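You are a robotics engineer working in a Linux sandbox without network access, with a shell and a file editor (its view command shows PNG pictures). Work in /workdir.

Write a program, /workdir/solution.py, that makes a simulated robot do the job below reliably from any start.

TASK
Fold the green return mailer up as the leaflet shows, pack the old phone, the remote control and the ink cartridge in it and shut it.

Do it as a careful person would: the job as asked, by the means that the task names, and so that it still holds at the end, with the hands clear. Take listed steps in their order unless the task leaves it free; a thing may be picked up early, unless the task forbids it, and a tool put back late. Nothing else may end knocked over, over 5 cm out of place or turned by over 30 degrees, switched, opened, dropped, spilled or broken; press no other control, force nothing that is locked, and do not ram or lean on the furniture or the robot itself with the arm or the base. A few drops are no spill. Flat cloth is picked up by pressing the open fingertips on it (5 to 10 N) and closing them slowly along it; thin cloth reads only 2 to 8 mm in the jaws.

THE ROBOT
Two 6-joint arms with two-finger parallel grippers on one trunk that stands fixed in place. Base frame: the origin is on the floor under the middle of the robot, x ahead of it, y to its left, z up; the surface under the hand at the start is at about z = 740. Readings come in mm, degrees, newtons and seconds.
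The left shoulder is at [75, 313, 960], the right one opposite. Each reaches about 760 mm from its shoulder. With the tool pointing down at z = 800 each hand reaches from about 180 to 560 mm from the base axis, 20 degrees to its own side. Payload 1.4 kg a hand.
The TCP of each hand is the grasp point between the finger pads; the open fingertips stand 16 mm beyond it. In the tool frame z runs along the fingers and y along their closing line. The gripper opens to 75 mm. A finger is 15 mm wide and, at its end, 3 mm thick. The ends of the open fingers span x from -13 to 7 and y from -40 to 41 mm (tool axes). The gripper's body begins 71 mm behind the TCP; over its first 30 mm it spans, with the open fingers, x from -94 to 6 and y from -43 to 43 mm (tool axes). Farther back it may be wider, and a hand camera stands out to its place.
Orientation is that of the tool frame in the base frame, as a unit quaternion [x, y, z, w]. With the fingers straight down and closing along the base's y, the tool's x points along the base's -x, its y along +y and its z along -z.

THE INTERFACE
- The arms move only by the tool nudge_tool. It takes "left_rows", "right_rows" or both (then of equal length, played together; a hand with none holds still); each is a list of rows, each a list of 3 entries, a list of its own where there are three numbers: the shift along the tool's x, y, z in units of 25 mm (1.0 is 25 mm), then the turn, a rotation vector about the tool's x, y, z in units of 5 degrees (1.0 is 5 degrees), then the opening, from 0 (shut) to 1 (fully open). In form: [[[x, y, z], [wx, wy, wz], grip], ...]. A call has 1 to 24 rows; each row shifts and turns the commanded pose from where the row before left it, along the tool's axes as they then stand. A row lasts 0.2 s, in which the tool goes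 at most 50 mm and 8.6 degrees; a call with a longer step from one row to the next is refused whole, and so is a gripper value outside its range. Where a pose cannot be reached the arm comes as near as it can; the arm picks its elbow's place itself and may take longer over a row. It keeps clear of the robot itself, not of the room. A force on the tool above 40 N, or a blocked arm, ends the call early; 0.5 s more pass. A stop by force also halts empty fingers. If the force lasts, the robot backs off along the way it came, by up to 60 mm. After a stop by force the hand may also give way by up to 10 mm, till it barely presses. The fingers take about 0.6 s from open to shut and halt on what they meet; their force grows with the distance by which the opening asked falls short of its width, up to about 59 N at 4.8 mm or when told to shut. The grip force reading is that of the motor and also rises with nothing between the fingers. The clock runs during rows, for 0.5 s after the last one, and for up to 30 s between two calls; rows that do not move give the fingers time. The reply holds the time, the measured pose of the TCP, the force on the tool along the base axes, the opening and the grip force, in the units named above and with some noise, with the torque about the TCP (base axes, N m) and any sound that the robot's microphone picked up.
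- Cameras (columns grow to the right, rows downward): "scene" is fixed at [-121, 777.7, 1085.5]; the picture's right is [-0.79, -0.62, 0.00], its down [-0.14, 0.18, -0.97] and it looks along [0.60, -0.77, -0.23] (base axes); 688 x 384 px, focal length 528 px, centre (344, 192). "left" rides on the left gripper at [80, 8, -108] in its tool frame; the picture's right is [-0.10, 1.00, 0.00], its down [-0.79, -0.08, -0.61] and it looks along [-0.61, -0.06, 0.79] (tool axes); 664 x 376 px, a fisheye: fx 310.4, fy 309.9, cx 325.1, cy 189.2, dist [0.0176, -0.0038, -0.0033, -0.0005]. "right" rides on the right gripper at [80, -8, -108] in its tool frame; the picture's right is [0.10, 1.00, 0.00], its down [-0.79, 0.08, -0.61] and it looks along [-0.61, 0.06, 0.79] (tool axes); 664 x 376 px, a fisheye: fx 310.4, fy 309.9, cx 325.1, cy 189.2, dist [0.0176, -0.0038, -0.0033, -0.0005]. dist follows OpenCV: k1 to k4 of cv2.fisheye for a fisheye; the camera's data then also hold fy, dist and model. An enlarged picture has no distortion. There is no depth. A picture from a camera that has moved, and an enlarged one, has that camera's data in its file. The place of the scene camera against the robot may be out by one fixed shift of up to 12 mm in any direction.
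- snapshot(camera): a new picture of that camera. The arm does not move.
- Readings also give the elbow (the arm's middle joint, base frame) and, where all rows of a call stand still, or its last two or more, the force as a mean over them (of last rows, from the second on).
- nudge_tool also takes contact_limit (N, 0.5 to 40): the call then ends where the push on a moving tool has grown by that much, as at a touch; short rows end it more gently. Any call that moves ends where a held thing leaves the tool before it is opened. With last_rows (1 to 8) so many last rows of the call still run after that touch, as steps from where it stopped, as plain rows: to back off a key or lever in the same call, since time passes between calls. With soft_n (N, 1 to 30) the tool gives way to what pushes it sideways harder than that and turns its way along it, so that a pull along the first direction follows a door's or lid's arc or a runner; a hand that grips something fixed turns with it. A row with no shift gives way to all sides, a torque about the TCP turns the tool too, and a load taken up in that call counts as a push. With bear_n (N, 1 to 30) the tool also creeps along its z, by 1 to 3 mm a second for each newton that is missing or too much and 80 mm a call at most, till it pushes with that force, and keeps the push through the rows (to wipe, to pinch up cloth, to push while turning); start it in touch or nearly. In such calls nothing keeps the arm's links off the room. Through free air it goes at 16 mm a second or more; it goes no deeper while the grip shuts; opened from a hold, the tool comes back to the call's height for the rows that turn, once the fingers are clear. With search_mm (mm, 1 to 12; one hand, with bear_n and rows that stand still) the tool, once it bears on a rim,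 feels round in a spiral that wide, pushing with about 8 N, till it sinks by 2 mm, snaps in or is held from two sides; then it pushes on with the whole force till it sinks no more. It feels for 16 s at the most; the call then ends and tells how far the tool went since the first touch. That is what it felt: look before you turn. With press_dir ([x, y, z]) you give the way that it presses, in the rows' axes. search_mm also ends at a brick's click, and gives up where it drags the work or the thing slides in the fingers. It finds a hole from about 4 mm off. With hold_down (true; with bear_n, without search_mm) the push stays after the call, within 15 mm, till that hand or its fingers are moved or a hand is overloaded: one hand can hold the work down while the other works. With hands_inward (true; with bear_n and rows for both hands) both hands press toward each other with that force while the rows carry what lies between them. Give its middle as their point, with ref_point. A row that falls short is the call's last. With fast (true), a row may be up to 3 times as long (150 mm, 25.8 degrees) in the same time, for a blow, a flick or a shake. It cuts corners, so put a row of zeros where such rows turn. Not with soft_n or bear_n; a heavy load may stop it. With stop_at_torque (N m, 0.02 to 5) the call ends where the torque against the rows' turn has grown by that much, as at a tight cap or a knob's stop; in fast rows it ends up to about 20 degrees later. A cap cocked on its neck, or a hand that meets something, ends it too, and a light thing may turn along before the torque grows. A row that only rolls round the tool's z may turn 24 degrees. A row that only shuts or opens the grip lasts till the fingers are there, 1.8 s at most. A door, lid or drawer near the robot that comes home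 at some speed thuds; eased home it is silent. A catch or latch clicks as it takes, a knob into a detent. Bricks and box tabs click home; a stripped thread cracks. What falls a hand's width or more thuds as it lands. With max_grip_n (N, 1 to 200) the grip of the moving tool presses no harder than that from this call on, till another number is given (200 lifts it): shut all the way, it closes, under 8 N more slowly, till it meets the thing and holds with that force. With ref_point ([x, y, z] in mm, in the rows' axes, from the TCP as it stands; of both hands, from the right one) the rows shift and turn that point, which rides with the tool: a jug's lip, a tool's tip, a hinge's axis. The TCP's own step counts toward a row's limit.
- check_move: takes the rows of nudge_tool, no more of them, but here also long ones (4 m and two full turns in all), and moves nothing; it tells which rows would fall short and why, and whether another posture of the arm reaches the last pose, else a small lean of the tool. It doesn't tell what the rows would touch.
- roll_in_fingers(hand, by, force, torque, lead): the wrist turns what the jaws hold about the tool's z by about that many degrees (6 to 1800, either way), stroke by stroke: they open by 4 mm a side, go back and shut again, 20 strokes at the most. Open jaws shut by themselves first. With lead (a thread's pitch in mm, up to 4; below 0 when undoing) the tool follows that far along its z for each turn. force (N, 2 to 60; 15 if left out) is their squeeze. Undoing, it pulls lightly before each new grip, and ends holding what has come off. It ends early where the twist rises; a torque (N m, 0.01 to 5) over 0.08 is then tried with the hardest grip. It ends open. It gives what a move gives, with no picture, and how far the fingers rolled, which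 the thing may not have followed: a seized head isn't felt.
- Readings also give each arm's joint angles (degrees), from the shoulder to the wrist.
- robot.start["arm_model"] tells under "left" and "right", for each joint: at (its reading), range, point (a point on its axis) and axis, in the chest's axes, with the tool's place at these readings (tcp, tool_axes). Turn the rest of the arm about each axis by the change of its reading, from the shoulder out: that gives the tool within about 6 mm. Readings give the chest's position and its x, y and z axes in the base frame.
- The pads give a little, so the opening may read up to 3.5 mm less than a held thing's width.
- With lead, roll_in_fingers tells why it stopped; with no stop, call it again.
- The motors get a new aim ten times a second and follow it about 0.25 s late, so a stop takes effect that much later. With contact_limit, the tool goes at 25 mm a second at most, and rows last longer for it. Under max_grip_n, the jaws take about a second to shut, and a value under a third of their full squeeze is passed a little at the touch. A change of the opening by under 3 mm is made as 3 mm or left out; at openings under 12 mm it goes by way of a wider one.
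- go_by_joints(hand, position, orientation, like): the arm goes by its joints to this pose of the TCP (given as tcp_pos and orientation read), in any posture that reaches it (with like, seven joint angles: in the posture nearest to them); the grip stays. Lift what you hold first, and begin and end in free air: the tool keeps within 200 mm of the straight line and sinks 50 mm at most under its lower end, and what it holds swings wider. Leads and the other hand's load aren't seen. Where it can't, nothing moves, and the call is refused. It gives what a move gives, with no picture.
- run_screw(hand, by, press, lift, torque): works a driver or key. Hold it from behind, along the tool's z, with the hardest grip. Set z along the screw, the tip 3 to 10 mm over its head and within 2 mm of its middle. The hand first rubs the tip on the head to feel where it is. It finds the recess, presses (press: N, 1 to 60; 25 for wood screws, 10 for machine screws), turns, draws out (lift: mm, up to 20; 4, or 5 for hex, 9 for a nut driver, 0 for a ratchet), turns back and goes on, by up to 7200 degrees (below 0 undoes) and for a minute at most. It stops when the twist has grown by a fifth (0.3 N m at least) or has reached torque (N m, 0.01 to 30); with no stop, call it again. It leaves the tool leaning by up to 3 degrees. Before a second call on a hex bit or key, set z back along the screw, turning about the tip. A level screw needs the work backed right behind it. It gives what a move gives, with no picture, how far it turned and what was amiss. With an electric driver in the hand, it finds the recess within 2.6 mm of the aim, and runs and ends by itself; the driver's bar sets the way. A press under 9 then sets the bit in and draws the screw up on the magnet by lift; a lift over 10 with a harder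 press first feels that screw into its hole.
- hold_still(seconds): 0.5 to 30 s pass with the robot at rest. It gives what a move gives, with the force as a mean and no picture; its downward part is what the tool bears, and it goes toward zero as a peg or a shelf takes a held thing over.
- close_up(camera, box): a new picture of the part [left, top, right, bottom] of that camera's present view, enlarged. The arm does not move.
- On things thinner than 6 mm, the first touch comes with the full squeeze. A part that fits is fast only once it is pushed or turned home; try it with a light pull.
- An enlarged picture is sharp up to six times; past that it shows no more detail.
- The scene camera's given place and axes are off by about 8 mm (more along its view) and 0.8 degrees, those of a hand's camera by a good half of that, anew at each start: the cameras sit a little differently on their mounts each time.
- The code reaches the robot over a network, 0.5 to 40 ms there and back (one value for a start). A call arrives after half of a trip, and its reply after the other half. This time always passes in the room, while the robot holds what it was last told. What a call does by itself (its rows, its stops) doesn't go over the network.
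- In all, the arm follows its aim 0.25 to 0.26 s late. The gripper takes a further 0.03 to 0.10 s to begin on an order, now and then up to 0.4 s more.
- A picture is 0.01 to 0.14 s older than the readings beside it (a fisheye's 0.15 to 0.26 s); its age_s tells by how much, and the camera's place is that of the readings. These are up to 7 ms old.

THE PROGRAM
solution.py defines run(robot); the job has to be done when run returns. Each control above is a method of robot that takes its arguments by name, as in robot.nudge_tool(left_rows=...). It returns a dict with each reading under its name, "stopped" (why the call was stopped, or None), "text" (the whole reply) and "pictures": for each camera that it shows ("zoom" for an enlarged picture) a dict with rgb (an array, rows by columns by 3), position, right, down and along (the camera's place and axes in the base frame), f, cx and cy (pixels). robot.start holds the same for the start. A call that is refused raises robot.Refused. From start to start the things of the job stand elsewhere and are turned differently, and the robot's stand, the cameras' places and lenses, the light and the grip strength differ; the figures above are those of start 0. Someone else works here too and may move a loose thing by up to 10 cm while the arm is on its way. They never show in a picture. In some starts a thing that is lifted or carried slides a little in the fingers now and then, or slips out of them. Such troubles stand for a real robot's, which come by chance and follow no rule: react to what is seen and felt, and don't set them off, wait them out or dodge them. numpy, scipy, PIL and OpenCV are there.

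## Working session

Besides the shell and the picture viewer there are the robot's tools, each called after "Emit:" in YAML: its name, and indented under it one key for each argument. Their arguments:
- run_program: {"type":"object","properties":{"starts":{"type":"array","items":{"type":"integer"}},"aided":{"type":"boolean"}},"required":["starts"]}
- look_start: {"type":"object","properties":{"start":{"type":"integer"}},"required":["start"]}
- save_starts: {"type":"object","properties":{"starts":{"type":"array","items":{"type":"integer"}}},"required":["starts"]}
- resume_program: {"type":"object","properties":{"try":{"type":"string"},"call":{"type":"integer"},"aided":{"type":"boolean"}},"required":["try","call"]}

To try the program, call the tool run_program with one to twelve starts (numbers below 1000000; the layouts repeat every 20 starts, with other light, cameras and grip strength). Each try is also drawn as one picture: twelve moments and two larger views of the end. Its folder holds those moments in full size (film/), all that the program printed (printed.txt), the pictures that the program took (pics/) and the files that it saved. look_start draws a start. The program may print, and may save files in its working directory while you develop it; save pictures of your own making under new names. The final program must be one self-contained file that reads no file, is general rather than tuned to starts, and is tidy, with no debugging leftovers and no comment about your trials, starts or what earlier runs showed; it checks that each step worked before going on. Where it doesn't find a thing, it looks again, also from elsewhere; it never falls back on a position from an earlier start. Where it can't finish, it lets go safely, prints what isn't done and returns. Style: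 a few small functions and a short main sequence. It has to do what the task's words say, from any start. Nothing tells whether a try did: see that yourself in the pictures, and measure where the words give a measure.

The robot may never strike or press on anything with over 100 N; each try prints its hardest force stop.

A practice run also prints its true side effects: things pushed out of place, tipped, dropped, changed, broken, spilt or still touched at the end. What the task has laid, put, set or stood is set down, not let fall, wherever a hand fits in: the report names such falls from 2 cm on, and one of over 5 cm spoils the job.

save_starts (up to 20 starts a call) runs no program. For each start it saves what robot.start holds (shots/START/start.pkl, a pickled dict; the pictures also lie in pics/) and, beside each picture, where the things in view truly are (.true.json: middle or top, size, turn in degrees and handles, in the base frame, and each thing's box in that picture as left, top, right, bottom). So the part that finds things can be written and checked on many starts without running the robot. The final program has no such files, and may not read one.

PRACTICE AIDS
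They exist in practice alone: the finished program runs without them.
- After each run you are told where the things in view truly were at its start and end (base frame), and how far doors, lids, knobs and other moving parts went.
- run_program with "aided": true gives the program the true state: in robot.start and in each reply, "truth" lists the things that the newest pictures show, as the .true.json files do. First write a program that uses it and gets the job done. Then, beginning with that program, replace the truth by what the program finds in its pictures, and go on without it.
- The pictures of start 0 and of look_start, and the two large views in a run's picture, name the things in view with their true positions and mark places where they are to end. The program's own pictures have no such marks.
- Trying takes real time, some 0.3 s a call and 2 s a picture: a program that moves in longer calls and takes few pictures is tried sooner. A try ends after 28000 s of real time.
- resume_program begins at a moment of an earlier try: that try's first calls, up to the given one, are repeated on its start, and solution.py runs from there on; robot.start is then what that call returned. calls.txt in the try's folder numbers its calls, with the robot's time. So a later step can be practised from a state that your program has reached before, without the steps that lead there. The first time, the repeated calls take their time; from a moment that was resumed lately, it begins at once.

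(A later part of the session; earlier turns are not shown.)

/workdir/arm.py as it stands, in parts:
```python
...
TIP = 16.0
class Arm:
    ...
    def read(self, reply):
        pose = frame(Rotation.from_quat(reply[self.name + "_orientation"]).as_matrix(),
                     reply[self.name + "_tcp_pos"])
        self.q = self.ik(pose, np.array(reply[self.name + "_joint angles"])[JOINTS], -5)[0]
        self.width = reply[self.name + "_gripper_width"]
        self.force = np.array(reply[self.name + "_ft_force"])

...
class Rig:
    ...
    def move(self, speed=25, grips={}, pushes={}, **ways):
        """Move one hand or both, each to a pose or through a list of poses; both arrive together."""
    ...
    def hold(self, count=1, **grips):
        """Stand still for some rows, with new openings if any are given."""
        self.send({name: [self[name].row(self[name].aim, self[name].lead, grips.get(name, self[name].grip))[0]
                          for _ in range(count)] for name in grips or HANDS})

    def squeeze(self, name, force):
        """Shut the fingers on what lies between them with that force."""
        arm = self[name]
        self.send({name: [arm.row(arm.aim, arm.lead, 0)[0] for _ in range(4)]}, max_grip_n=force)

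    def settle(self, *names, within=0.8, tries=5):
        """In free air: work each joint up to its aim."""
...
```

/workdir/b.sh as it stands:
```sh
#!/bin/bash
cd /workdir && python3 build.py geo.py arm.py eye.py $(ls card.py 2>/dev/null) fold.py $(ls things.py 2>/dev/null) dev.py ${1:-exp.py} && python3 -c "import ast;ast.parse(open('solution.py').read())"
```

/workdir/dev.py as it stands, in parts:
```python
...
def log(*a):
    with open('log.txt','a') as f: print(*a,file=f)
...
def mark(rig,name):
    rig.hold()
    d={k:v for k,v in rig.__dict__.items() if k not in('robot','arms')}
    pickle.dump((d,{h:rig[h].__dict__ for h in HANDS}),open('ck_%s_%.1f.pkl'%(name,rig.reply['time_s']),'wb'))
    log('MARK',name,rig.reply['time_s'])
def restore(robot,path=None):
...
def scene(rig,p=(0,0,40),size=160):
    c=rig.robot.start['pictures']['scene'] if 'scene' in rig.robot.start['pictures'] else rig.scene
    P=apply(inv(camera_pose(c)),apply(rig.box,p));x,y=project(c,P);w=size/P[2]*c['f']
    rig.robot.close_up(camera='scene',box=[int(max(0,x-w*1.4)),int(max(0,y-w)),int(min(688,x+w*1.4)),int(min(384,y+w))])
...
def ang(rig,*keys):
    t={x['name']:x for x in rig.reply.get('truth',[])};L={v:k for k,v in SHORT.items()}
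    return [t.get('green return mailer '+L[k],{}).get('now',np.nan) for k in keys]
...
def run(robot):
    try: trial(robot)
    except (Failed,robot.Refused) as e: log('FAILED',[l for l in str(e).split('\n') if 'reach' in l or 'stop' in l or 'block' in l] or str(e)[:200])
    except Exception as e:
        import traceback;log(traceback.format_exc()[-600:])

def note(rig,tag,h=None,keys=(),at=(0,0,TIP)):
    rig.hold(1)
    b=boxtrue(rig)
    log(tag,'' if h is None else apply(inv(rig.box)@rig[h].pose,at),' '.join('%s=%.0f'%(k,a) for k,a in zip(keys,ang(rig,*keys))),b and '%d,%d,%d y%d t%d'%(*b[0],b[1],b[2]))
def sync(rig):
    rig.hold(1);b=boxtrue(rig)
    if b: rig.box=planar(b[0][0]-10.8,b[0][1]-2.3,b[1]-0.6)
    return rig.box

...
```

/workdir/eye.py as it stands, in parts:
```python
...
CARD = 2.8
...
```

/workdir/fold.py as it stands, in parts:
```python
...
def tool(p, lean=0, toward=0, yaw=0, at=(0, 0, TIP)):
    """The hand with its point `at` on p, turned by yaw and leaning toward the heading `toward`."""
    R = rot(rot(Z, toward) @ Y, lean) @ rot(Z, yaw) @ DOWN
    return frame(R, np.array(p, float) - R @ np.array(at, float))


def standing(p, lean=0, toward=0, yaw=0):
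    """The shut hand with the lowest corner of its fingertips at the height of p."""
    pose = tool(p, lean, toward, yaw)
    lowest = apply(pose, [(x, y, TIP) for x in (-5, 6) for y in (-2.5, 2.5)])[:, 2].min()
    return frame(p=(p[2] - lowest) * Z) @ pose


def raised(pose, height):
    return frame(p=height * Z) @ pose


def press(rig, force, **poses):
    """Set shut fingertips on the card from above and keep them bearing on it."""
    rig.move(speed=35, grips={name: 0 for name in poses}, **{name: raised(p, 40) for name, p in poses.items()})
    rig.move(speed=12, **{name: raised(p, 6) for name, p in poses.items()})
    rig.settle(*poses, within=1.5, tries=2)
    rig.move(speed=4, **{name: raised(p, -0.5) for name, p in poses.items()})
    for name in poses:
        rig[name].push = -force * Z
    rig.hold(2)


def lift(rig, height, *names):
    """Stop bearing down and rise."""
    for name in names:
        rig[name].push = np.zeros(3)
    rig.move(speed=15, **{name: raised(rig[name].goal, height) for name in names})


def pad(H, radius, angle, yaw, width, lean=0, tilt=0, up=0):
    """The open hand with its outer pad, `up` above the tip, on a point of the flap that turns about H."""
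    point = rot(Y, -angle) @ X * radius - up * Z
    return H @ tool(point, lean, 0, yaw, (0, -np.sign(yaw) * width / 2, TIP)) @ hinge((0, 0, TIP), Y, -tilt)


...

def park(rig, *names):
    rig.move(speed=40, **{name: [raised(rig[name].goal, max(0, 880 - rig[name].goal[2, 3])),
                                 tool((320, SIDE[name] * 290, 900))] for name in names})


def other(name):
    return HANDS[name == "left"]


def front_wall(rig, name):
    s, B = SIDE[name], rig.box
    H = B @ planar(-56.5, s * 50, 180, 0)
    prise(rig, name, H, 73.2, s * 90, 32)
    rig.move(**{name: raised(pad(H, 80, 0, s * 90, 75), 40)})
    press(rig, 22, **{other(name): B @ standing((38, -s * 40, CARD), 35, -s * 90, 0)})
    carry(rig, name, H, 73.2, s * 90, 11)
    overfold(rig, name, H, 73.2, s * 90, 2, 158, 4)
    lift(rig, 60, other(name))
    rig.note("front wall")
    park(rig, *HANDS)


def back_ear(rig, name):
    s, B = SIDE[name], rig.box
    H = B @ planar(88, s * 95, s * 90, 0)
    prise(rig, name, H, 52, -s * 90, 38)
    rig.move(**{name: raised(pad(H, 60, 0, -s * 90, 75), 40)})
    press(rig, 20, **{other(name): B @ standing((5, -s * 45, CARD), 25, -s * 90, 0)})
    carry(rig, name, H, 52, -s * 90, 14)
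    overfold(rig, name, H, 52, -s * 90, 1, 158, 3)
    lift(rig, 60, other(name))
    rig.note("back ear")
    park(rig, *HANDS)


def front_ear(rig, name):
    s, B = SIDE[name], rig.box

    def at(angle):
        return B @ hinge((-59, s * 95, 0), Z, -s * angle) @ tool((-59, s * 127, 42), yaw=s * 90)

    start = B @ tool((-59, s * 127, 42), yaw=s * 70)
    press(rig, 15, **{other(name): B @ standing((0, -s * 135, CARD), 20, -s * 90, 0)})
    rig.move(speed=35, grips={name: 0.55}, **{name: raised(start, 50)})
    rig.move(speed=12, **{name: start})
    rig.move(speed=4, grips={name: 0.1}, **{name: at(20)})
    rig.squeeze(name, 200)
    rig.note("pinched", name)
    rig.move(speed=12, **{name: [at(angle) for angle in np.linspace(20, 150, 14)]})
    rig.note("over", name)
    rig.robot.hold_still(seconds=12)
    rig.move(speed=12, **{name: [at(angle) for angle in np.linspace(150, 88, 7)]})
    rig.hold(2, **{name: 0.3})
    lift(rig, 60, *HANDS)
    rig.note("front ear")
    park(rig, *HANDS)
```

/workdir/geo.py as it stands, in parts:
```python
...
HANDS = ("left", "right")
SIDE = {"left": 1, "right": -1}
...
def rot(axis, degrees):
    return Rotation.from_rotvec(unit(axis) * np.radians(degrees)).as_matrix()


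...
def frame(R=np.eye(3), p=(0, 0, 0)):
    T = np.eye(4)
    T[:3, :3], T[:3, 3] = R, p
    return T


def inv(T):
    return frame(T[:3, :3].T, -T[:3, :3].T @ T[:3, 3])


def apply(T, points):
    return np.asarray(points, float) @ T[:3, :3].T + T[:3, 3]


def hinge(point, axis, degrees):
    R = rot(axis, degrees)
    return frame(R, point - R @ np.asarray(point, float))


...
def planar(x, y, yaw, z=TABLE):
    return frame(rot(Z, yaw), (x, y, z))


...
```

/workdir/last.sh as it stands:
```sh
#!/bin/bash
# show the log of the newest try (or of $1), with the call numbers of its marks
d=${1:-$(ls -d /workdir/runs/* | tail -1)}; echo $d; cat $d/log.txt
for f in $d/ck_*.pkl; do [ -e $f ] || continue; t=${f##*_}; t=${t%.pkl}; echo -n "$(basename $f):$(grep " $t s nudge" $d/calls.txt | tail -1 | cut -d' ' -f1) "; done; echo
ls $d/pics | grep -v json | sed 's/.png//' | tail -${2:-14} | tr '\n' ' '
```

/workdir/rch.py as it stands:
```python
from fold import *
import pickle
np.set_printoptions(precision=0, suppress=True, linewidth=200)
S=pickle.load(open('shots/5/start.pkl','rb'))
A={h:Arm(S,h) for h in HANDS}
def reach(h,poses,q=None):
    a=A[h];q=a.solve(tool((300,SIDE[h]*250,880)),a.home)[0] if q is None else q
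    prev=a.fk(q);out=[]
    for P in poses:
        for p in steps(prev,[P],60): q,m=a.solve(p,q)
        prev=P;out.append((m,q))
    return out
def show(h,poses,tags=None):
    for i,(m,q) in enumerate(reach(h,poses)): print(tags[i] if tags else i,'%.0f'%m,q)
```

View /workdir/v/a.png

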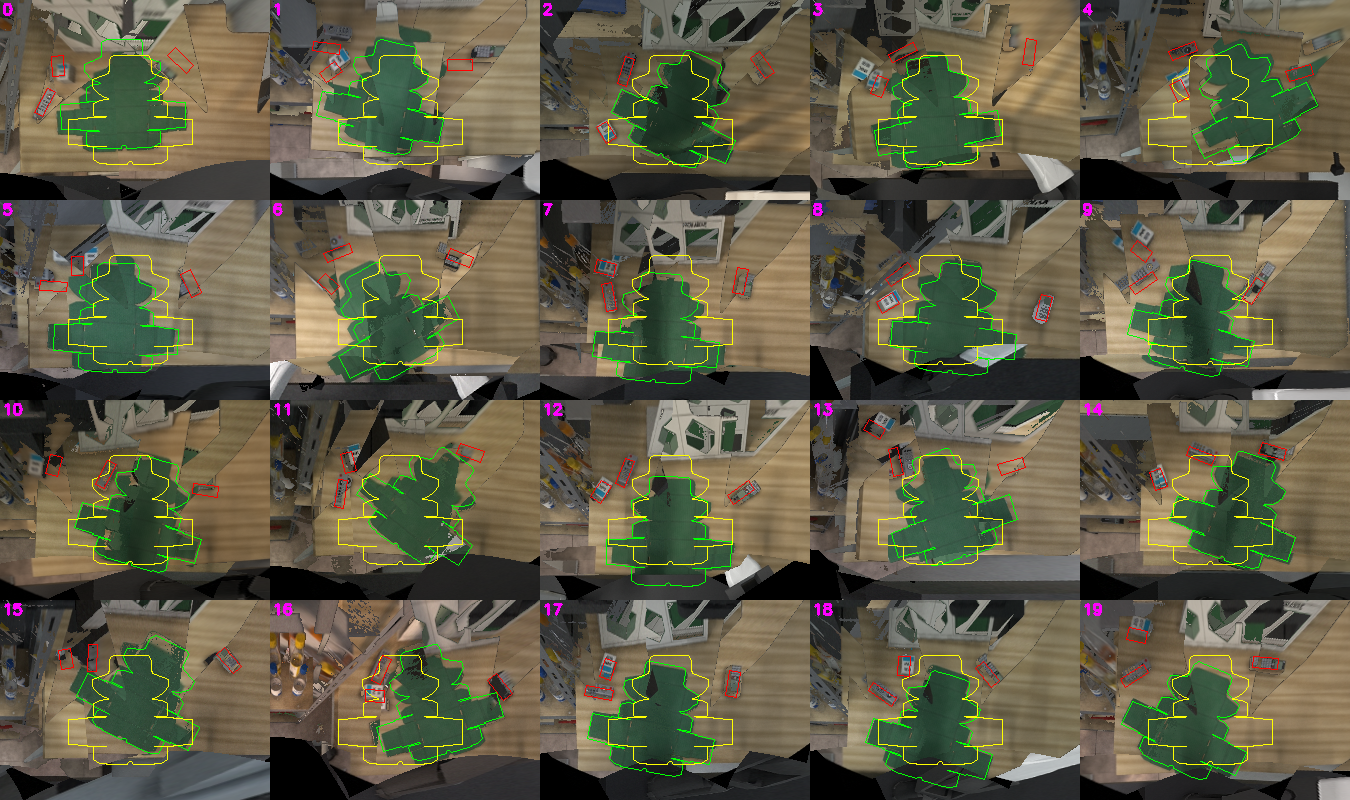

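```bash
cd /workdir
python3 - <<'E'
s=open('fold.py').read()
a=s.index('def pad(');b=s.index('def park(')
s=s[:a]+'''class Flap:
    """A flap of the blank and the hand that works it from its free edge; H lies in the crease, x outward."""

    def __init__(self, rig, name, H, length, yaw, lean=10, tilt=0):
        self.rig, self.name, self.arm = rig, name, rig[name]
        self.H, self.length, self.yaw, self.lean, self.tilt = H, length, yaw, lean, tilt

    def tip(self, x, z, lean, y):
        """The hand with the fingertip that lies y toward the crease from its middle at (x, z)."""
        corner = (6, np.sign(self.yaw) * y, TIP)
        return self.H @ tool((x, 0, z), lean, 0, self.yaw, corner) @ hinge(corner, Y, -self.tilt)

    def pad(self, radius, angle, up=0, width=75):
        """The open hand with its outer pad, `up` above the tip, on a point of the flap."""
        x, _, z = rot(Y, -angle) @ X * radius - up * rot(Y, self.lean) @ Z
        return self.tip(x, z, self.lean, -width / 2)

    def go(self, speed, way, push=(0, 0, 0), angle=0):
        self.rig.move(speed=speed, pushes={self.name: self.H[:3, :3] @ rot(Y, -angle) @ push}, **{self.name: way})

    def prise(self, top):
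        """Lift the flat flap: one fingertip bears on the card by the crease while the other pad takes the edge."""
        rig, arm, foot = self.rig, self.arm, min(self.length + 6 - 75, 3.0)

        def pose(angle):
            x, _, z = rot(Y, -angle) @ X * self.length - foot * X
            return self.tip(foot, CARD - 0.5, 2.2 - np.degrees(np.arctan2(z, x)), arm.width / 2)

        rig.hold(1, **{self.name: 1})
        self.go(35, raised(pose(0), 70))
        self.go(12, raised(pose(0), 7))
        rig.settle(self.name)
        arm.pusher = np.array([0, np.sign(self.yaw) * 25, TIP])
        self.go(4, pose(0))
        self.go(4, pose(0), -14 * Z)
        rig.squeeze(self.name, 8)
        arm.pusher = np.array([0, np.sign(self.yaw) * arm.width / 2, TIP])
        self.go(4, pose(6), -14 * Z)
        self.go(8, [pose(angle) for angle in np.linspace(12, top, 4)], -14 * Z)
        rig.note("prised", self.name)
        self.go(4, raised(arm.goal, 3))
        rig.hold(3, **{self.name: 1})
        arm.pusher = TIP * Z
        self.go(20, raised(self.pad(self.length + 6, 0), 40))

    def carry(self, start, top=70):
        """Put the outer pad behind the edge of the flap, which stands at `start` degrees, and carry it up."""
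        height = self.length * np.sin(np.radians(start))
        self.go(12, raised(self.pad(self.length + 6, 0), 1))
        self.rig.note("behind", self.name)
        self.go(4, self.pad(self.length, start, height - 1), (-4, 0, 0))
        self.go(8, [self.pad(self.length, a, min(height, 14)) for a in np.linspace(start + 10, top, 5)], (-1, 0, 2), top)
        self.rig.note("carried", self.name)

    def angle(self):
        """How far the outer fingertip has pushed the flap over, when that is beyond upright."""
        x, _, z = apply(inv(self.H) @ self.arm.pose, (6, -np.sign(self.yaw) * self.arm.width / 2, TIP))
        return np.degrees(np.arctan2(z - CARD / 2, x) + CARD / 2 / np.hypot(x, z)) % 360

    def overfold(self, top, seconds, force):
        """Push the flap far past upright and keep it there, so that it springs back to upright."""
        aim, radius = top - 6, self.length - 12
        self.go(8, [self.pad(radius, angle) for angle in np.linspace(90, aim, 4)], force * Z, aim)
        for _ in range(5):
            self.rig.hold(1)
            short = top - self.angle()
            self.rig.note("over %.0f" % short)
            if short < 2:
                break
            aim += min(short, 10)
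            self.go(8, self.pad(radius, aim), force * Z, aim)
        self.rig.robot.hold_still(seconds=seconds)
        lift(self.rig, self.length + 10, self.name)


'''+s[b:]
a=s.index('def front_wall(');b=s.index('def front_ear(')
s=s[:a]+'''def front_wall(rig, name):
    s, B = SIDE[name], rig.box
    flap = Flap(rig, name, B @ planar(-56.5, s * 45, 180, 0), 73.2, s * 90, lean=4)
    flap.prise(34)
    press(rig, 22, **{other(name): B @ standing((30, -s * 45, CARD), 35, -s * 90, 0)})
    flap.carry(12)
    flap.overfold(140, 25, 3.5)
    lift(rig, 60, other(name))
    rig.note("front wall")
    park(rig, *HANDS)


def back_ear(rig, name):
    s, B = SIDE[name], rig.box
    flap = Flap(rig, name, B @ planar(82, s * 95, s * 90, 0), 52, -s * 90, tilt=15)
    flap.prise(34)
    press(rig, 20, **{other(name): B @ standing((5, -s * 50, CARD), 25, -s * 90, 0)})
    flap.carry(12)
    flap.overfold(156, 3, 1.5)
    lift(rig, 60, other(name))
    rig.note("back ear")
    park(rig, *HANDS)


def curl(rig, name):
    s, B = SIDE[name], rig.box
    flap = Flap(rig, name, B @ planar(0, s * 174.7, s * 90, 0), 74.7, -s * 90)
    flap.prise(38)
    press(rig, 20, **{other(name): B @ standing((0, 0, CARD), 20, -s * 90, 0)})
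    flap.carry(10, 60)
    for v, z in ((180, 66), (160, 74), (140, 82), (120, 88), (100, 92)):
        flap.go(8, flap.tip(v - 174.7, z, 20, -37.5), (-1.5, 0, 0))
        rig.note("curl", name)
    lift(rig, 60, *HANDS)
    rig.note("curled")
    park(rig, *HANDS)


'''+s[b:]
open('fold.py','w').write(s)
E
cat > exp.py <<'E'
def trial(robot):
    rig=restore(robot)
    sync(rig);front_wall(rig,'left');mark(rig,'F')
    for h in HANDS: sync(rig);back_ear(rig,h)
    mark(rig,'be')
    for h in HANDS: sync(rig);front_ear(rig,h)
    mark(rig,'fe')
    sync(rig);curl(rig,'left');mark(rig,'curl');scene(rig,(0,0,40))
E
./b.sh; python3 - <<'E'
from rch import *
class R(dict): pass
rig=R(A)
for x,y,hd in((335,0,0),(335,-90,0),(310,0,0),(310,-90,0),(335,0,12),(335,0,-12)):
  out=[]
  for tilt in(0,15,25):
    B=planar(x,y,hd);f=Flap(rig,'left',B@planar(82,95,90,0),52,-90,tilt=tilt)
    r=reach('left',[f.tip(-17,2,2,35),f.tip(-17,2,-24,33),f.pad(40,90),f.pad(40,158)])
    out.append('%s j2 %.0f j3 %.0f'%(np.array([m for m,q in r]),r[1][1][1],r[1][1][2]))
  print(x,y,hd,*out,sep=' | ')
print(f.tip(0,0,0,0)[:3,2])
E
```

```text
335 | 0 | 0 | [0. 0. 0. 0.] j2 66 j3 54 | [0. 0. 0. 0.] j2 52 j3 80 | [0. 0. 0. 0.] j2 45 j3 94
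335 | -90 | 0 | [ 0. 45.  0.  0.] j2 89 j3 7 | [0. 0. 0. 0.] j2 70 j3 45 | [0. 0. 0. 0.] j2 60 j3 66
310 | 0 | 0 | [0. 0. 0. 0.] j2 61 j3 65 | [0. 0. 0. 0.] j2 48 j3 87 | [0. 0. 0. 0.] j2 42 j3 100
310 | -90 | 0 | [  0.  34. 372. 367.] j2 89 j3 8 | [0. 0. 0. 0.] j2 64 j3 57 | [0. 0. 0. 0.] j2 56 j3 73
335 | 0 | 12 | [0. 0. 0. 0.] j2 61 j3 65 | [0. 0. 0. 0.] j2 50 j3 84 | [0. 0. 0. 0.] j2 45 j3 95
335 | 0 | -12 | [0. 0. 0. 0.] j2 72 j3 43 | [0. 0. 0. 0.] j2 54 j3 77 | [0. 0. 0. 0.] j2 46 j3 93
[ 0. -0. -1.]
```

Emit:
resume_program:
  try: "027_start5"
  call: 80
  aided: true

```text
start 5: the program ran to its end; ended at 441 s after 210 calls; force stops 0; side effects: none; picture: runs/037_start5/film.png
truly, at the start (base frame, mm): green return mailer middle [303.0, 58.0, 741.0], turned -92.0 degrees; old phone middle [527.0, -242.0, 748.0], turned -64.0 degrees; green return mailer inside top [307.0, 57.0, 743.0], turned -92.0 degrees; remote control middle [517.0, 308.0, 748.0], turned -3.0 degrees; ink cartridge middle [599.0, 212.0, 748.0], turned -90.0 degrees; green return mailer right wall top middle [297.0, -117.0, 741.0], turned to 0.0 degrees (shut 90.0, open 0.0); green return mailer right outer wall middle [298.0, -77.0, 741.0], turned to -0.0 degrees (shut 90.0, open 0.0); green return mailer right inner wall middle [295.0, -156.0, 741.0], turned to 0.0 degrees (shut 90.0, open 0.0); green return mailer right back ear middle [390.0, -66.0, 741.0], turned to 0.0 degrees (shut 90.0, open 0.0); green return mailer right front ear middle [207.0, -59.0, 741.0], turned to -0.0 degrees (shut 90.0, open 0.0); green return mailer right lid wing middle [483.0, -63.0, 741.0], turned to 0.0 degrees (shut 90.0, open 0.0); green return mailer back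 wall middle [397.0, 54.0, 741.0], turned to -0.0 degrees (shut 90.0, open 0.0); green return mailer front wall middle [211.0, 61.0, 741.0], turned to -0.0 degrees (shut 90.0, open 0.0); green return mailer lid middle [488.0, 51.0, 741.0], turned to -0.0 degrees (shut 90.0, open 0.0); green return mailer left inner wall middle [311.0, 271.0, 741.0], turned to 0.0 degrees (shut 90.0, open 0.0); green return mailer left back ear middle [399.0, 174.0, 741.0], turned to 0.0 degrees (shut 90.0, open 0.0)
truly, at the end (base frame, mm): green return mailer middle [351.0, -28.0, 742.0], turned -85.0 degrees; old phone middle [527.0, -242.0, 748.0], turned -64.0 degrees; green return mailer inside top [355.0, -28.0, 743.0], turned -85.0 degrees; remote control middle [517.0, 308.0, 748.0], turned -3.0 degrees; ink cartridge middle [599.0, 212.0, 748.0], turned -90.0 degrees; green return mailer left inner wall middle [334.0, 156.0, 805.0], turned to 47.4 degrees (shut 90.0, open 0.0); green return mailer right inner wall middle [370.0, -241.0, 742.0], turned to -0.1 degrees (shut 90.0, open 0.0); green return mailer right wall top middle [367.0, -202.0, 742.0], turned to 0.2 degrees (shut 90.0, open 0.0); green return mailer right front ear middle [324.0, -126.0, 780.0], turned to 89.2 degrees (shut 90.0, open 0.0); green return mailer left wall top middle [336.0, 141.0, 770.0], turned to 0.9 degrees (shut 90.0, open 0.0); green return mailer right outer wall middle [363.0, -162.0, 742.0], turned to 0.1 degrees (shut 90.0, open 0.0); green return mailer left outer wall middle [339.0, 104.0, 755.0], turned to 21.7 degrees (shut 90.0, open 0.0); green return mailer right back ear middle [451.0, -114.0, 767.0], turned to 91.0 degrees (shut 90.0, open 0.0); green return mailer left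 front ear middle [307.0, 64.0, 780.0], turned to 89.5 degrees (shut 90.0, open 0.0); green return mailer left back ear middle [432.0, 100.0, 746.0], turned to 10.9 degrees (shut 90.0, open 0.0); green return mailer front wall middle [290.0, -34.0, 777.0], turned to 82.7 degrees (shut 90.0, open 0.0)
truly, parts that move: green return mailer right wall top turns from 90 (shut) to 0 (open) degrees: 0 at the start, 0 to 0.5 on the way, 0.2 at the end; green return mailer right outer wall turns from 90 (shut) to 0 (open) degrees: -0 at the start, -0.1 to 0.4 on the way, 0.1 at the end; green return mailer right inner wall turns from 90 (shut) to 0 (open) degrees: 0 at the start, -0.1 to 0 on the way, -0.1 at the end; green return mailer right back ear turns from 90 (shut) to 0 (open) degrees: 0 at the start, 0 to 157.4 on the way, 91 at the end; green return mailer right front ear turns from 90 (shut) to 0 (open) degrees: -0 at the start, -7.4 to 150.2 on the way, 89.2 at the end; green return mailer right lid wing turns from 90 (shut) to 0 (open) degrees: 0 at the start, 0 to 0.1 on the way, 0.1 at the end; green return mailer back wall turns from 90 (shut) to 0 (open) degrees: -0 at the start, -0.1 to -0 on the way, -0 at the end; green return mailer front wall turns from 90 (shut) to 0 (open) degrees: -0 at the start, -0 to 138.7 on the way, 82.7 at the end
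```

```bash
cd /workdir && ./last.sh
```

```text
/workdir/runs/037_start5
restored /workdir/runs/027_start5/ck_x345_94.6.pkl 0.8999999999999204
prised L[-90  40  23] off[-2  1  3] w66 F=36 [349,13,741 y2 t0]
behind L[-98  38   6] off[ 1 -1  2] w75 F=13 [349,14,741 y2 t0]
carried L[-47  41  57] off[-4  2 -1] w75 F=67 [349,14,741 y1 t0]
over 7 F=133
over 3 F=136 lfe=-3 rfe=-3
over 1 F=138 lfe=-6 rfe=-6
front wall F=82 lfe=-1 rfe=-1 [349,13,742 y1 t0]
MARK F 180.5
prised L[ 85 104  10] off[-3 -4 -7] w32 lbe=2 [348,17,742 y1 t0]
behind L[ 88 118  11] off[-0  1  2] w75 [348,18,741 y2 t0]
carried L[90 64 52] off[  2 -10   6] w75 lbe=11
over 1
back ear [348,18,742 y2 t0]
prised R[  85 -104    9] off[-3  3 -7] w33 rbe=4 [348,14,742 y2 t0]
behind R[  84 -119    8] off[-4 -3 -1] w75 [348,15,741 y1 t0]
carried R[ 87 -75  47] off[-1 -0  1] w75 rbe=72 [348,15,741 y2 t0]
over 0 rbe=157
back ear rbe=91 [347,15,742 y1 t0]
MARK be 294.4
pinched L[-47 126  45] off[1 0 3] w2 F=90 lfe=21 [347,16,742 y2 t0]
over L[-42  66  45] off[ 1 -1  3] w2 lfe=150 [347,16,741 y2 t0]
front ear F=83 lfe=90
pinched R[ -47 -126   42] off[ 1 -1  0] w2 F=91 rfe=20 [345,15,742 y1 t0]
over R[-42 -63  43] off[1 4 1] w2 rfe=150
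front ear F=83 rfe=89 [345,15,741 y1 t0]
MARK fe 383.4
prised L[  5 206  24] off[-0  0  1] w66 lt=3 li=36 [345,16,742 y1 t0]
behind L[  4 218  10] off[-2 -0  2] w75 lt=-0 li=14 [345,16,741 y1 t0]
carried L[  4 171  61] off[-2 -2  3] w75 lo=4 lt=14 li=46
curl L[  5 146  81] off[-1  1  2] w75 lo=8 li=64
curl L[  4 125  89] off[-2  0  2] w75 lo=15 li=77
curl L[  4 105  96] off[-2  1  1] w75 lo=25 li=84
curl L[  4  83 104] off[-2 -2  3] w75 lo=40
curl L[  4  62 109] off[-2 -2  4] w75 lo=53 lt=10
curled lo=22 lt=1 li=47 [351,-28,742 y5 t0]
MARK curl 440.7
ck_F_180.5.pkl:125 ck_be_294.4.pkl:203 ck_curl_440.7.pkl:289 ck_fe_383.4.pkl:247 
333_zoom 
```

```bash
cd /workdir
python3 - <<'E'
s=open('fold.py').read()
s=s.replace("-14 * Z","-self.bear * Z").replace("rig.squeeze(self.name, 8)","rig.squeeze(self.name, 6)").replace("lean=10, tilt=0):","lean=10, tilt=0, bear=15):\n        self.bear = bear")
s=s.replace("-s * 90, tilt=15)","-s * 90, tilt=15, bear=22)").replace("flap.overfold(156, 3, 1.5)","flap.overfold(152, 3, 1.5)")
s=s.replace('''    lift(rig, 60, *HANDS)
    rig.note("curled")''','''    flap.go(16, [flap.tip(v - 174.7, z, 20, -37.5) for v, z in ((140, 95), (175, 95), (180, 120))])
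    lift(rig, 60, other(name))
    rig.note("curled")''').replace('''        flap.go(8, flap.tip(v - 174.7, z, 20, -37.5), (-1.5, 0, 0))
        rig.note("curl", name)
''','''        flap.go(8, flap.tip(v - 174.7, z, 20, -37.5), (-1.5, 0, 0))
''')
s+='''

def hold_back_wall(rig, name):
    s, B = SIDE[name], rig.box

    def at(angle):
        point = apply(hinge((56.5, 0, CARD / 2), Y, -angle), (102, s * 95, 36))
        return B @ tool(point, 15 + 30 * angle / 90, 180, 0, (0, 0, TIP - 10))

    press(rig, 20, **{other(name): B @ standing((0, -s * 45, CARD), 15, -s * 90, s * 90)})
    rig.move(speed=35, grips={name: 0.4}, **{name: raised(at(0), 50)})
    rig.move(speed=12, **{name: at(0)})
    rig.squeeze(name, 15)
    rig.note("pinched", name)
    for a in (20, 45, 70, 90):
        rig.move(speed=8, **{name: [at(a - 10), at(a)]})
        rig.note("raised %d" % a, name)
    rig.squeeze(name, 200)
    rig.move(pushes={name: -8 * Z}, **{name: at(90)})
    rig.note("pressed", name)
    rig.move(speed=15, pushes={other(name): 0 * Z}, **{other(name): raised(rig[other(name)].goal, 90)})
    park(rig, other(name))
    rig.note("held", name)


def roll(rig, name):
    s, B = SIDE[name], rig.box
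    flap = Flap(rig, name, B @ planar(-5, s * 98.2, s * 90, 0), 73.2, -s * 90, tilt=25)

    def at(radius, angle, lean, width):
        x, _, z = rot(Y, -angle) @ (radius, 0, -CARD / 2) + CARD / 2 * Z
        return flap.tip(x, z, lean, -width / 2)

    rig.hold(2, **{name: 50 / 75})
    flap.go(30, [raised(at(125, 10, 50, 50), 80), at(125, 10, 50, 50)])
    for radius, angle, lean, width in ((85, 12, 50, 50), (66, 20, 50, 50), (64, 45, 50, 50), (62, 70, 50, 55), (60, 90, 50, 55),
                                       (60, 90, 25, 55), (58, 90, 0, 55), (35, 90, 0, 50), (20, 90, 0, 35), (18, 90, 0, 15)):
        rig.move(speed=8, grips={name: width / 75}, pushes={name: flap.H[:3, :3] @ rot(Y, -angle) @ (0, 0, 2)},
                 **{name: at(radius, angle, lean, width)})
        rig.note("roll %d %d %d" % (radius, angle, lean), name)
    rig.squeeze(name, 200)
    rig.note("squeezed", name)
    rig.hold(3, **{name: 0.4})
    rig.note("opened", name)
    rig.move(speed=15, pushes={name: 0 * Z}, **{name: rig[name].goal @ frame(p=-90 * Z)})
    rig.note("off", name)
'''
open('fold.py','w').write(s)
E
cat > exp.py <<'E'
def trial(robot):
    rig=restore(robot)
    for h in HANDS: sync(rig);back_ear(rig,h)
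    for h in HANDS: sync(rig);front_ear(rig,h)
    sync(rig);curl(rig,'left');mark(rig,'curl')
    sync(rig);hold_back_wall(rig,'right');mark(rig,'held');scene(rig,(0,0,70))
    sync(rig);roll(rig,'left');mark(rig,'rolled');scene(rig,(0,0,70))
E
./b.sh
```

```text
(no output)
```

Emit:
resume_program:
  try: "037_start5"
  call: 125
  aided: true

```text
start 5: the program ran to its end; ended at 394 s after 130 calls; force stops 1, the hardest at 40 N; side effects: none; picture: runs/038_start5/film.png
truly, at the start (base frame, mm): green return mailer middle [303.0, 58.0, 741.0], turned -92.0 degrees; old phone middle [527.0, -242.0, 748.0], turned -64.0 degrees; green return mailer inside top [307.0, 57.0, 743.0], turned -92.0 degrees; remote control middle [517.0, 308.0, 748.0], turned -3.0 degrees; ink cartridge middle [599.0, 212.0, 748.0], turned -90.0 degrees; green return mailer right wall top middle [297.0, -117.0, 741.0], turned to 0.0 degrees (shut 90.0, open 0.0); green return mailer right outer wall middle [298.0, -77.0, 741.0], turned to -0.0 degrees (shut 90.0, open 0.0); green return mailer right inner wall middle [295.0, -156.0, 741.0], turned to 0.0 degrees (shut 90.0, open 0.0); green return mailer right back ear middle [390.0, -66.0, 741.0], turned to 0.0 degrees (shut 90.0, open 0.0); green return mailer right front ear middle [207.0, -59.0, 741.0], turned to -0.0 degrees (shut 90.0, open 0.0); green return mailer right lid wing middle [483.0, -63.0, 741.0], turned to 0.0 degrees (shut 90.0, open 0.0); green return mailer back wall middle [397.0, 54.0, 741.0], turned to -0.0 degrees (shut 90.0, open 0.0); green return mailer front wall middle [211.0, 61.0, 741.0], turned to -0.0 degrees (shut 90.0, open 0.0); green return mailer lid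 middle [488.0, 51.0, 741.0], turned to -0.0 degrees (shut 90.0, open 0.0); green return mailer left inner wall middle [311.0, 271.0, 741.0], turned to 0.0 degrees (shut 90.0, open 0.0); green return mailer left back ear middle [399.0, 174.0, 741.0], turned to 0.0 degrees (shut 90.0, open 0.0)
truly, at the end (base frame, mm): green return mailer middle [344.0, 15.0, 742.0], turned -89.0 degrees; old phone middle [527.0, -242.0, 748.0], turned -64.0 degrees; green return mailer inside top [348.0, 15.0, 743.0], turned -89.0 degrees; remote control middle [517.0, 308.0, 748.0], turned -3.0 degrees; ink cartridge middle [599.0, 212.0, 748.0], turned -90.0 degrees; green return mailer left inner wall middle [339.0, 229.0, 742.0], turned to -0.0 degrees (shut 90.0, open 0.0); green return mailer left wall top middle [340.0, 190.0, 742.0], turned to 0.2 degrees (shut 90.0, open 0.0); green return mailer left outer wall middle [341.0, 150.0, 742.0], turned to -0.0 degrees (shut 90.0, open 0.0); green return mailer left back ear middle [433.0, 137.0, 742.0], turned to 0.4 degrees (shut 90.0, open 0.0); green return mailer left front ear middle [306.0, 109.0, 779.0], turned to 89.6 degrees (shut 90.0, open 0.0); green return mailer right inner wall middle [349.0, -199.0, 742.0], turned to -0.0 degrees (shut 90.0, open 0.0); green return mailer left lid wing middle [526.0, 133.0, 742.0], turned to 0.4 degrees (shut 90.0, open 0.0); green return mailer right wall top middle [348.0, -160.0, 742.0], turned to 0.4 degrees (shut 90.0, open 0.0); green return mailer front wall middle [283.0, 13.0, 777.0], turned to 82.9 degrees (shut 90.0, open 0.0); green return mailer back wall middle [437.0, 17.0, 742.0], turned to 0.0 degrees (shut 90.0, open 0.0); green return mailer right outer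 wall middle [347.0, -120.0, 742.0], turned to 0.0 degrees (shut 90.0, open 0.0)
truly, parts that move: green return mailer right wall top turns from 90 (shut) to 0 (open) degrees: 0 at the start, 0 to 0.4 on the way, 0.4 at the end; green return mailer right outer wall turns from 90 (shut) to 0 (open) degrees: -0 at the start, -0.1 to 0.4 on the way, 0 at the end; green return mailer right inner wall turns from 90 (shut) to 0 (open) degrees: 0 at the start, 0 to 0 on the way, -0 at the end; green return mailer right back ear turns from 90 (shut) to 0 (open) degrees: 0 at the start, 0 to 156.9 on the way, 91 at the end; green return mailer right front ear turns from 90 (shut) to 0 (open) degrees: -0 at the start, -7.4 to 149.9 on the way, 89 at the end; green return mailer right lid wing turns from 90 (shut) to 0 (open) degrees: 0 at the start, 0 to 0.2 on the way, 0.2 at the end; green return mailer back wall turns from 90 (shut) to 0 (open) degrees: -0 at the start, -0.1 to 0.1 on the way, 0 at the end; green return mailer front wall turns from 90 (shut) to 0 (open) degrees: -0 at the start, -0 to 138.7 on the way, 82.9 at the end
```

```bash
cd /workdir && ./last.sh
```

```text
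/workdir/runs/038_start5
restored /workdir/runs/037_start5/ck_F_180.5.pkl 0.6999999999999318
prised L[83 94  4] off[ -4 -11 -12] w10 [348,19,742 y2 t0]
behind L[ 85 118  11] off[-2  2  2] w75 [348,21,741 y2 t0]
carried L[90 63 53] off[  2 -11   6] w75
over 1
back ear [348,20,742 y2 t0]
prised R[ 85 -94   4] off[ -3  11 -12] w17 [348,15,742 y2 t0]
behind R[  87 -119    9] off[-0 -2 -0] w75 [348,14,741 y1 t0]
carried R[ 87 -95  45] off[ -0 -19  -1] w75 rbe=49 [348,14,741 y2 t0]
over -2 rbe=156
back ear rbe=91 [348,15,742 y1 t0]
pinched L[-47 127  46] off[1 2 4] w2 F=90 lfe=21 [346,15,742 y2 t0]
over L[-42  65  46] off[ 1 -3  4] w2 lfe=150 [347,15,741 y2 t0]
front ear F=83 lfe=90 [347,15,742 y2 t0]
pinched R[ -47 -126   42] off[ 1 -1  0] w2 F=90 rfe=21 [344,15,742 y1 t0]
over R[-42 -63  42] off[1 4 0] w2 rfe=150 [344,15,741 y1 t0]
front ear F=83 rfe=89 [344,15,742 y1 t0]
FAILED ['stops so far: 1, the hardest at 40 N', 'stopped in row 1 (left hand): the force on the tool passed its limit at 40 N (the readings are from after the stop); the commanded pose is now the measured one']
ls: cannot access '/workdir/runs/038_start5/pics': No such file or directory
```

```bash
cd /workdir && tail -8 runs/038_start5/calls.txt | tr '\n' ';'; cat > exp.py <<'E'
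def trial(robot):
    rig=restore(robot)
    for h,v,L,tilt,bear,foot in(('left',95,52,15,15,-15),('left',95,52,0,15,-15),('right',95,52,15,10,-15),('right',95,52,15,15,-3),('left',174.7,74.7,0,15,3),('left',174.7,74.7,0,10,3)):
        s=SIDE[h];arm=rig[h];B=sync(rig);f=Flap(rig,h,B@planar(82*(v<100),s*v,s*90,0),L,-s*90,tilt=tilt);out=[];key=h[0]+('be' if v<100 else 'i')
        w0=min(75,L+8-foot)
        def seen():
            rig.hold(1);p=apply(inv(f.H)@arm.pose,[(6,s*arm.width/2,TIP),(6,-s*arm.width/2,TIP)]);out.append('[%.0f,%.1f %.0f,%.1f f%.0f a%.0f]'%(*p[:,[0,2]].ravel(),arm.force[2],ang(rig,key)[0]))
        def pose(angle):
            x,_,z=rot(Y,-angle)@X*L-foot*X
            return f.tip(foot,CARD-.5,2.2-np.degrees(np.arctan2(z,x)),arm.width/2)
        try:
            rig.hold(3,**{h:w0/75});f.go(35,raised(pose(0),70));f.go(12,raised(pose(0),7));rig.settle(h);seen()
            arm.pusher=np.array([6,-s*25,TIP]);f.go(4,pose(0));seen();f.go(4,[pose(0)]*3,-bear*Z);seen()
            if tilt: robot.snapshot(camera=h)
            rig.squeeze(h,6);arm.pusher=np.array([6,-s*arm.width/2,TIP]);seen()
            for a in(5,10): f.go(4,pose(a),-bear*Z);seen()
            f.go(4,pose(0),-bear*Z)
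        except Failed as e: out.append('STOP')
        log(h,tilt,bear,foot,*out)
        rig.move(speed=8,pushes={h:0*Z},grips={h:1},**{h:raised(arm.goal,4)});park(rig,h)
E
./b.sh
```

```text
248 386.4 s nudge_tool;249 387.5 s nudge_tool;250 388.6 s nudge_tool;251 389.8 s nudge_tool;252 390.9 s nudge_tool;253 392.1 s nudge_tool;254 393.0 s nudge_tool;255 394.0 s nudge_tool;
```

Emit:
resume_program:
  try: "037_start5"
  call: 125
  aided: true

```text
start 5: the program ran to its end; ended at 371 s after 147 calls; force stops 0; side effects: none; picture: runs/039_start5/film.png
truly, at the start (base frame, mm): green return mailer middle [303.0, 58.0, 741.0], turned -92.0 degrees; old phone middle [527.0, -242.0, 748.0], turned -64.0 degrees; green return mailer inside top [307.0, 57.0, 743.0], turned -92.0 degrees; remote control middle [517.0, 308.0, 748.0], turned -3.0 degrees; ink cartridge middle [599.0, 212.0, 748.0], turned -90.0 degrees; green return mailer right wall top middle [297.0, -117.0, 741.0], turned to 0.0 degrees (shut 90.0, open 0.0); green return mailer right outer wall middle [298.0, -77.0, 741.0], turned to -0.0 degrees (shut 90.0, open 0.0); green return mailer right inner wall middle [295.0, -156.0, 741.0], turned to 0.0 degrees (shut 90.0, open 0.0); green return mailer right back ear middle [390.0, -66.0, 741.0], turned to 0.0 degrees (shut 90.0, open 0.0); green return mailer right front ear middle [207.0, -59.0, 741.0], turned to -0.0 degrees (shut 90.0, open 0.0); green return mailer right lid wing middle [483.0, -63.0, 741.0], turned to 0.0 degrees (shut 90.0, open 0.0); green return mailer back wall middle [397.0, 54.0, 741.0], turned to -0.0 degrees (shut 90.0, open 0.0); green return mailer front wall middle [211.0, 61.0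, 741.0], turned to -0.0 degrees (shut 90.0, open 0.0); green return mailer lid middle [488.0, 51.0, 741.0], turned to -0.0 degrees (shut 90.0, open 0.0); green return mailer left inner wall middle [311.0, 271.0, 741.0], turned to 0.0 degrees (shut 90.0, open 0.0); green return mailer left back ear middle [399.0, 174.0, 741.0], turned to 0.0 degrees (shut 90.0, open 0.0)
truly, at the end (base frame, mm): green return mailer middle [347.0, 15.0, 742.0], turned -89.0 degrees; old phone middle [527.0, -242.0, 748.0], turned -64.0 degrees; green return mailer inside top [351.0, 15.0, 743.0], turned -89.0 degrees; remote control middle [517.0, 308.0, 748.0], turned -3.0 degrees; ink cartridge middle [599.0, 212.0, 748.0], turned -90.0 degrees; green return mailer left inner wall middle [342.0, 229.0, 742.0], turned to 0.8 degrees (shut 90.0, open 0.0); green return mailer right inner wall middle [352.0, -199.0, 742.0], turned to -0.0 degrees (shut 90.0, open 0.0); green return mailer left wall top middle [343.0, 189.0, 742.0], turned to -0.3 degrees (shut 90.0, open 0.0); green return mailer right wall top middle [351.0, -160.0, 742.0], turned to 0.1 degrees (shut 90.0, open 0.0); green return mailer left front ear middle [283.0, 133.0, 776.0], turned to -0.9 degrees (shut 90.0, open 0.0); green return mailer left outer wall middle [344.0, 150.0, 742.0], turned to 0.0 degrees (shut 90.0, open 0.0); green return mailer right front ear middle [288.0, -107.0, 776.0], turned to -0.9 degrees (shut 90.0, open 0.0); green return mailer right outer wall middle [350.0, -120.0, 742.0], turned to 0.0 degrees (shut 90.0, open 0.0); green return mailer left back ear middle [436.0, 137.0, 742.0], turned to 1.1 degrees (shut 90.0, open 0.0); green return mailer right back ear middle [442.0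, -103.0, 742.0], turned to 0.6 degrees (shut 90.0, open 0.0); green return mailer left lid wing middle [528.0, 133.0, 742.0], turned to 0.2 degrees (shut 90.0, open 0.0)
truly, parts that move: green return mailer right wall top turns from 90 (shut) to 0 (open) degrees: 0 at the start, 0 to 0.2 on the way, 0.1 at the end; green return mailer right outer wall turns from 90 (shut) to 0 (open) degrees: -0 at the start, -0 to 0.1 on the way, 0 at the end; green return mailer right inner wall turns from 90 (shut) to 0 (open) degrees: 0 at the start, 0 to 0 on the way, -0 at the end; green return mailer right back ear turns from 90 (shut) to 0 (open) degrees: 0 at the start, 0 to 10.9 on the way, 0.6 at the end; green return mailer right front ear turns from 90 (shut) to 0 (open) degrees: -0 at the start, -1 to -0 on the way, -0.9 at the end; green return mailer right lid wing turns from 90 (shut) to 0 (open) degrees: 0 at the start, 0 to 0.1 on the way, 0.1 at the end; green return mailer back wall turns from 90 (shut) to 0 (open) degrees: -0 at the start, -0 to -0 on the way, -0 at the end; green return mailer front wall turns from 90 (shut) to 0 (open) degrees: -0 at the start, -0 to 82.5 on the way, 82 at the end
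```

```bash
cd /workdir && ./last.sh
```

```text
/workdir/runs/039_start5
restored /workdir/runs/037_start5/ck_F_180.5.pkl 0.6999999999999318
left 15 15 -15 [61,7.2 -14,10.1 f-2 a0] [60,3.0 -14,6.0 f3 a0] [63,-2.6 -12,-0.4 f16 a0] [57,-2.5 -8,-0.5 f17 a0] [54,3.8 -6,0.1 f15 a6] [53,7.9 -7,0.2 f15 a11]
left 0 15 -15 [62,5.5 -13,8.3 f0 a1] [61,2.4 -14,5.4 f3 a1] [63,-2.9 -12,-0.5 f16 a1] [58,-2.9 -9,-0.6 f16 a1] [55,2.6 -11,0.1 f15 a6] [54,7.1 -11,0.4 f15 a11]
right 15 10 -15 [61,7.6 -14,10.4 f-2 a0] [61,-0.1 -14,2.6 f3 a0] [61,-2.1 -14,0.4 f13 a0] [55,-2.1 -7,0.1 f14 a0] [52,3.9 -10,0.7 f12 a6] [51,8.0 -10,0.9 f11 a11]
right 15 15 -3 [58,8.1 -4,10.7 f-1 a1] [59,0.1 -2,2.5 f4 a1] [60,-3.3 -2,-1.1 f18 a1] [57,-2.9 1,-0.7 f17 a1] [52,2.6 -1,-0.2 f15 a4] [51,6.6 -1,-0.0 f16 a9]
left 0 15 3 [78,7.0 3,9.8 f1 a-0] [78,3.0 3,5.8 f3 a-0] [80,-1.7 5,0.3 f15 a0] [75,-1.8 7,0.3 f16 a0] [75,5.6 7,1.1 f13 a6] [74,11.8 6,1.5 f12 a10]
left 0 10 3 [77,9.1 2,12.2 f1 a1] [79,3.6 4,6.6 f3 a1] [79,-1.3 4,1.0 f11 a1] [77,-1.2 7,1.0 f12 a1] [76,6.4 6,1.7 f9 a6] [75,11.9 6,2.0 f9 a9]

172_left 226_right 253_right 
```

```bash
cd /workdir
python3 - <<'E'
s=open('fold.py').read()
s=s.replace('''        self.go(4, pose(0))
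        self.go(4, pose(0), -self.bear * Z)
''','''        self.go(4, pose(0))
        self.go(4, [pose(0)] * 2, -4 * Z)
        self.go(4, [pose(0)] * 3, -self.bear * Z)
''').replace("min(self.length + 6 - 75, 3.0)","min(self.length + 7.5 - 75, 3.0)").replace("tilt=15, bear=22)","tilt=15)")
s=s.replace('''    for name in poses:
        rig[name].push = -force * Z
    rig.hold(2)
''','''    for share in (min(3, force), force):
        rig.move(pushes={name: -share * Z for name in poses}, **{name: [rig[name].goal] * 3 for name in poses})
''')
open('fold.py','w').write(s)
s=open('dev.py').read()
s=s.replace("""or str(e)[:200])""","""or str(e)[:200],[(f.name,f.line[:50]) for f in __import__('traceback').extract_tb(e.__traceback__)[2:4]])""")
open('dev.py','w').write(s)
E
cat > exp.py <<'E'
def trial(robot):
    rig=restore(robot)
    for h in HANDS: sync(rig);back_ear(rig,h)
    for h in HANDS: sync(rig);front_ear(rig,h)
    mark(rig,'fe');sync(rig);curl(rig,'left');mark(rig,'curl')
    sync(rig);hold_back_wall(rig,'right');mark(rig,'held');scene(rig,(0,0,70))
    sync(rig);roll(rig,'left');mark(rig,'rolled');scene(rig,(0,0,70))
E
./b.sh
```

```text
(no output)
```

Emit:
resume_program:
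  try: "037_start5"
  call: 125
  aided: true

```text
start 5: the program ran to its end; ended at 483 s after 193 calls; force stops 0; side effects: return box right back ear is still touched; picture: runs/040_start5/film.png
truly, at the start (base frame, mm): green return mailer middle [303.0, 58.0, 741.0], turned -92.0 degrees; old phone middle [527.0, -242.0, 748.0], turned -64.0 degrees; green return mailer inside top [307.0, 57.0, 743.0], turned -92.0 degrees; remote control middle [517.0, 308.0, 748.0], turned -3.0 degrees; ink cartridge middle [599.0, 212.0, 748.0], turned -90.0 degrees; green return mailer right wall top middle [297.0, -117.0, 741.0], turned to 0.0 degrees (shut 90.0, open 0.0); green return mailer right outer wall middle [298.0, -77.0, 741.0], turned to -0.0 degrees (shut 90.0, open 0.0); green return mailer right inner wall middle [295.0, -156.0, 741.0], turned to 0.0 degrees (shut 90.0, open 0.0); green return mailer right back ear middle [390.0, -66.0, 741.0], turned to 0.0 degrees (shut 90.0, open 0.0); green return mailer right front ear middle [207.0, -59.0, 741.0], turned to -0.0 degrees (shut 90.0, open 0.0); green return mailer right lid wing middle [483.0, -63.0, 741.0], turned to 0.0 degrees (shut 90.0, open 0.0); green return mailer back wall middle [397.0, 54.0, 741.0], turned to -0.0 degrees (shut 90.0, open 0.0); green return mailer front wall middle [211.0, 61.0, 741.0], turned to -0.0 degrees (shut 90.0, open 0.0); green return mailer lid middle [488.0, 51.0, 741.0], turned to -0.0 degrees (shut 90.0, open 0.0); green return mailer left inner wall middle [311.0, 271.0, 741.0], turned to 0.0 degrees (shut 90.0, open 0.0); green return mailer left back ear middle [399.0, 174.0, 741.0], turned to 0.0 degrees (shut 90.0, open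 0.0)
truly, at the end (base frame, mm): green return mailer middle [316.0, 8.0, 741.0], turned -94.0 degrees; old phone middle [527.0, -242.0, 748.0], turned -64.0 degrees; green return mailer inside top [320.0, 8.0, 743.0], turned -94.0 degrees; remote control middle [517.0, 308.0, 748.0], turned -3.0 degrees; ink cartridge middle [599.0, 212.0, 748.0], turned -90.0 degrees; green return mailer right back ear middle [380.0, -92.0, 782.0], turned to 89.7 degrees (shut 90.0, open 0.0); green return mailer left front ear middle [288.0, 106.0, 780.0], turned to 89.7 degrees (shut 90.0, open 0.0); green return mailer right lid wing middle [469.0, -118.0, 813.0], turned to 0.3 degrees (shut 90.0, open 0.0); green return mailer right outer wall middle [306.0, -126.0, 742.0], turned to 0.1 degrees (shut 90.0, open 0.0); green return mailer left outer wall middle [326.0, 141.0, 755.0], turned to 21.3 degrees (shut 90.0, open 0.0); green return mailer back wall middle [403.0, 2.0, 762.0], turned to 34.0 degrees (shut 90.0, open 0.0); green return mailer front wall middle [255.0, 13.0, 777.0], turned to 82.6 degrees (shut 90.0, open 0.0); green return mailer right front ear middle [273.0, -84.0, 780.0], turned to 88.5 degrees (shut 90.0, open 0.0); green return mailer left back ear middle [410.0, 122.0, 762.0], turned to 3.0 degrees (shut 90.0, open 0.0); green return mailer right wall top middle [303.0, -166.0, 742.0], turned to 0.4 degrees (shut 90.0, open 0.0); green return mailer left wall top middle [329.0, 178.0, 769.0], turned to 1.2 degrees (shut 90.0, open 0.0)
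truly, parts that move: green return mailer right wall top turns from 90 (shut) to 0 (open) degrees: 0 at the start, 0 to 0.5 on the way, 0.4 at the end; green return mailer right outer wall turns from 90 (shut) to 0 (open) degrees: -0 at the start, -0.2 to 0.5 on the way, 0.1 at the end; green return mailer right inner wall turns from 90 (shut) to 0 (open) degrees: 0 at the start, 0 to 0 on the way, -0 at the end; green return mailer right back ear turns from 90 (shut) to 0 (open) degrees: 0 at the start, 0 to 156.5 on the way, 89.7 at the end; green return mailer right front ear turns from 90 (shut) to 0 (open) degrees: -0 at the start, -1 to 149.4 on the way, 88.5 at the end; green return mailer right lid wing turns from 90 (shut) to 0 (open) degrees: 0 at the start, 0 to 0.4 on the way, 0.3 at the end; green return mailer back wall turns from 90 (shut) to 0 (open) degrees: -0 at the start, -0 to 34.5 on the way, 34 at the end; green return mailer front wall turns from 90 (shut) to 0 (open) degrees: -0 at the start, -0 to 90.1 on the way, 82.6 at the end
```

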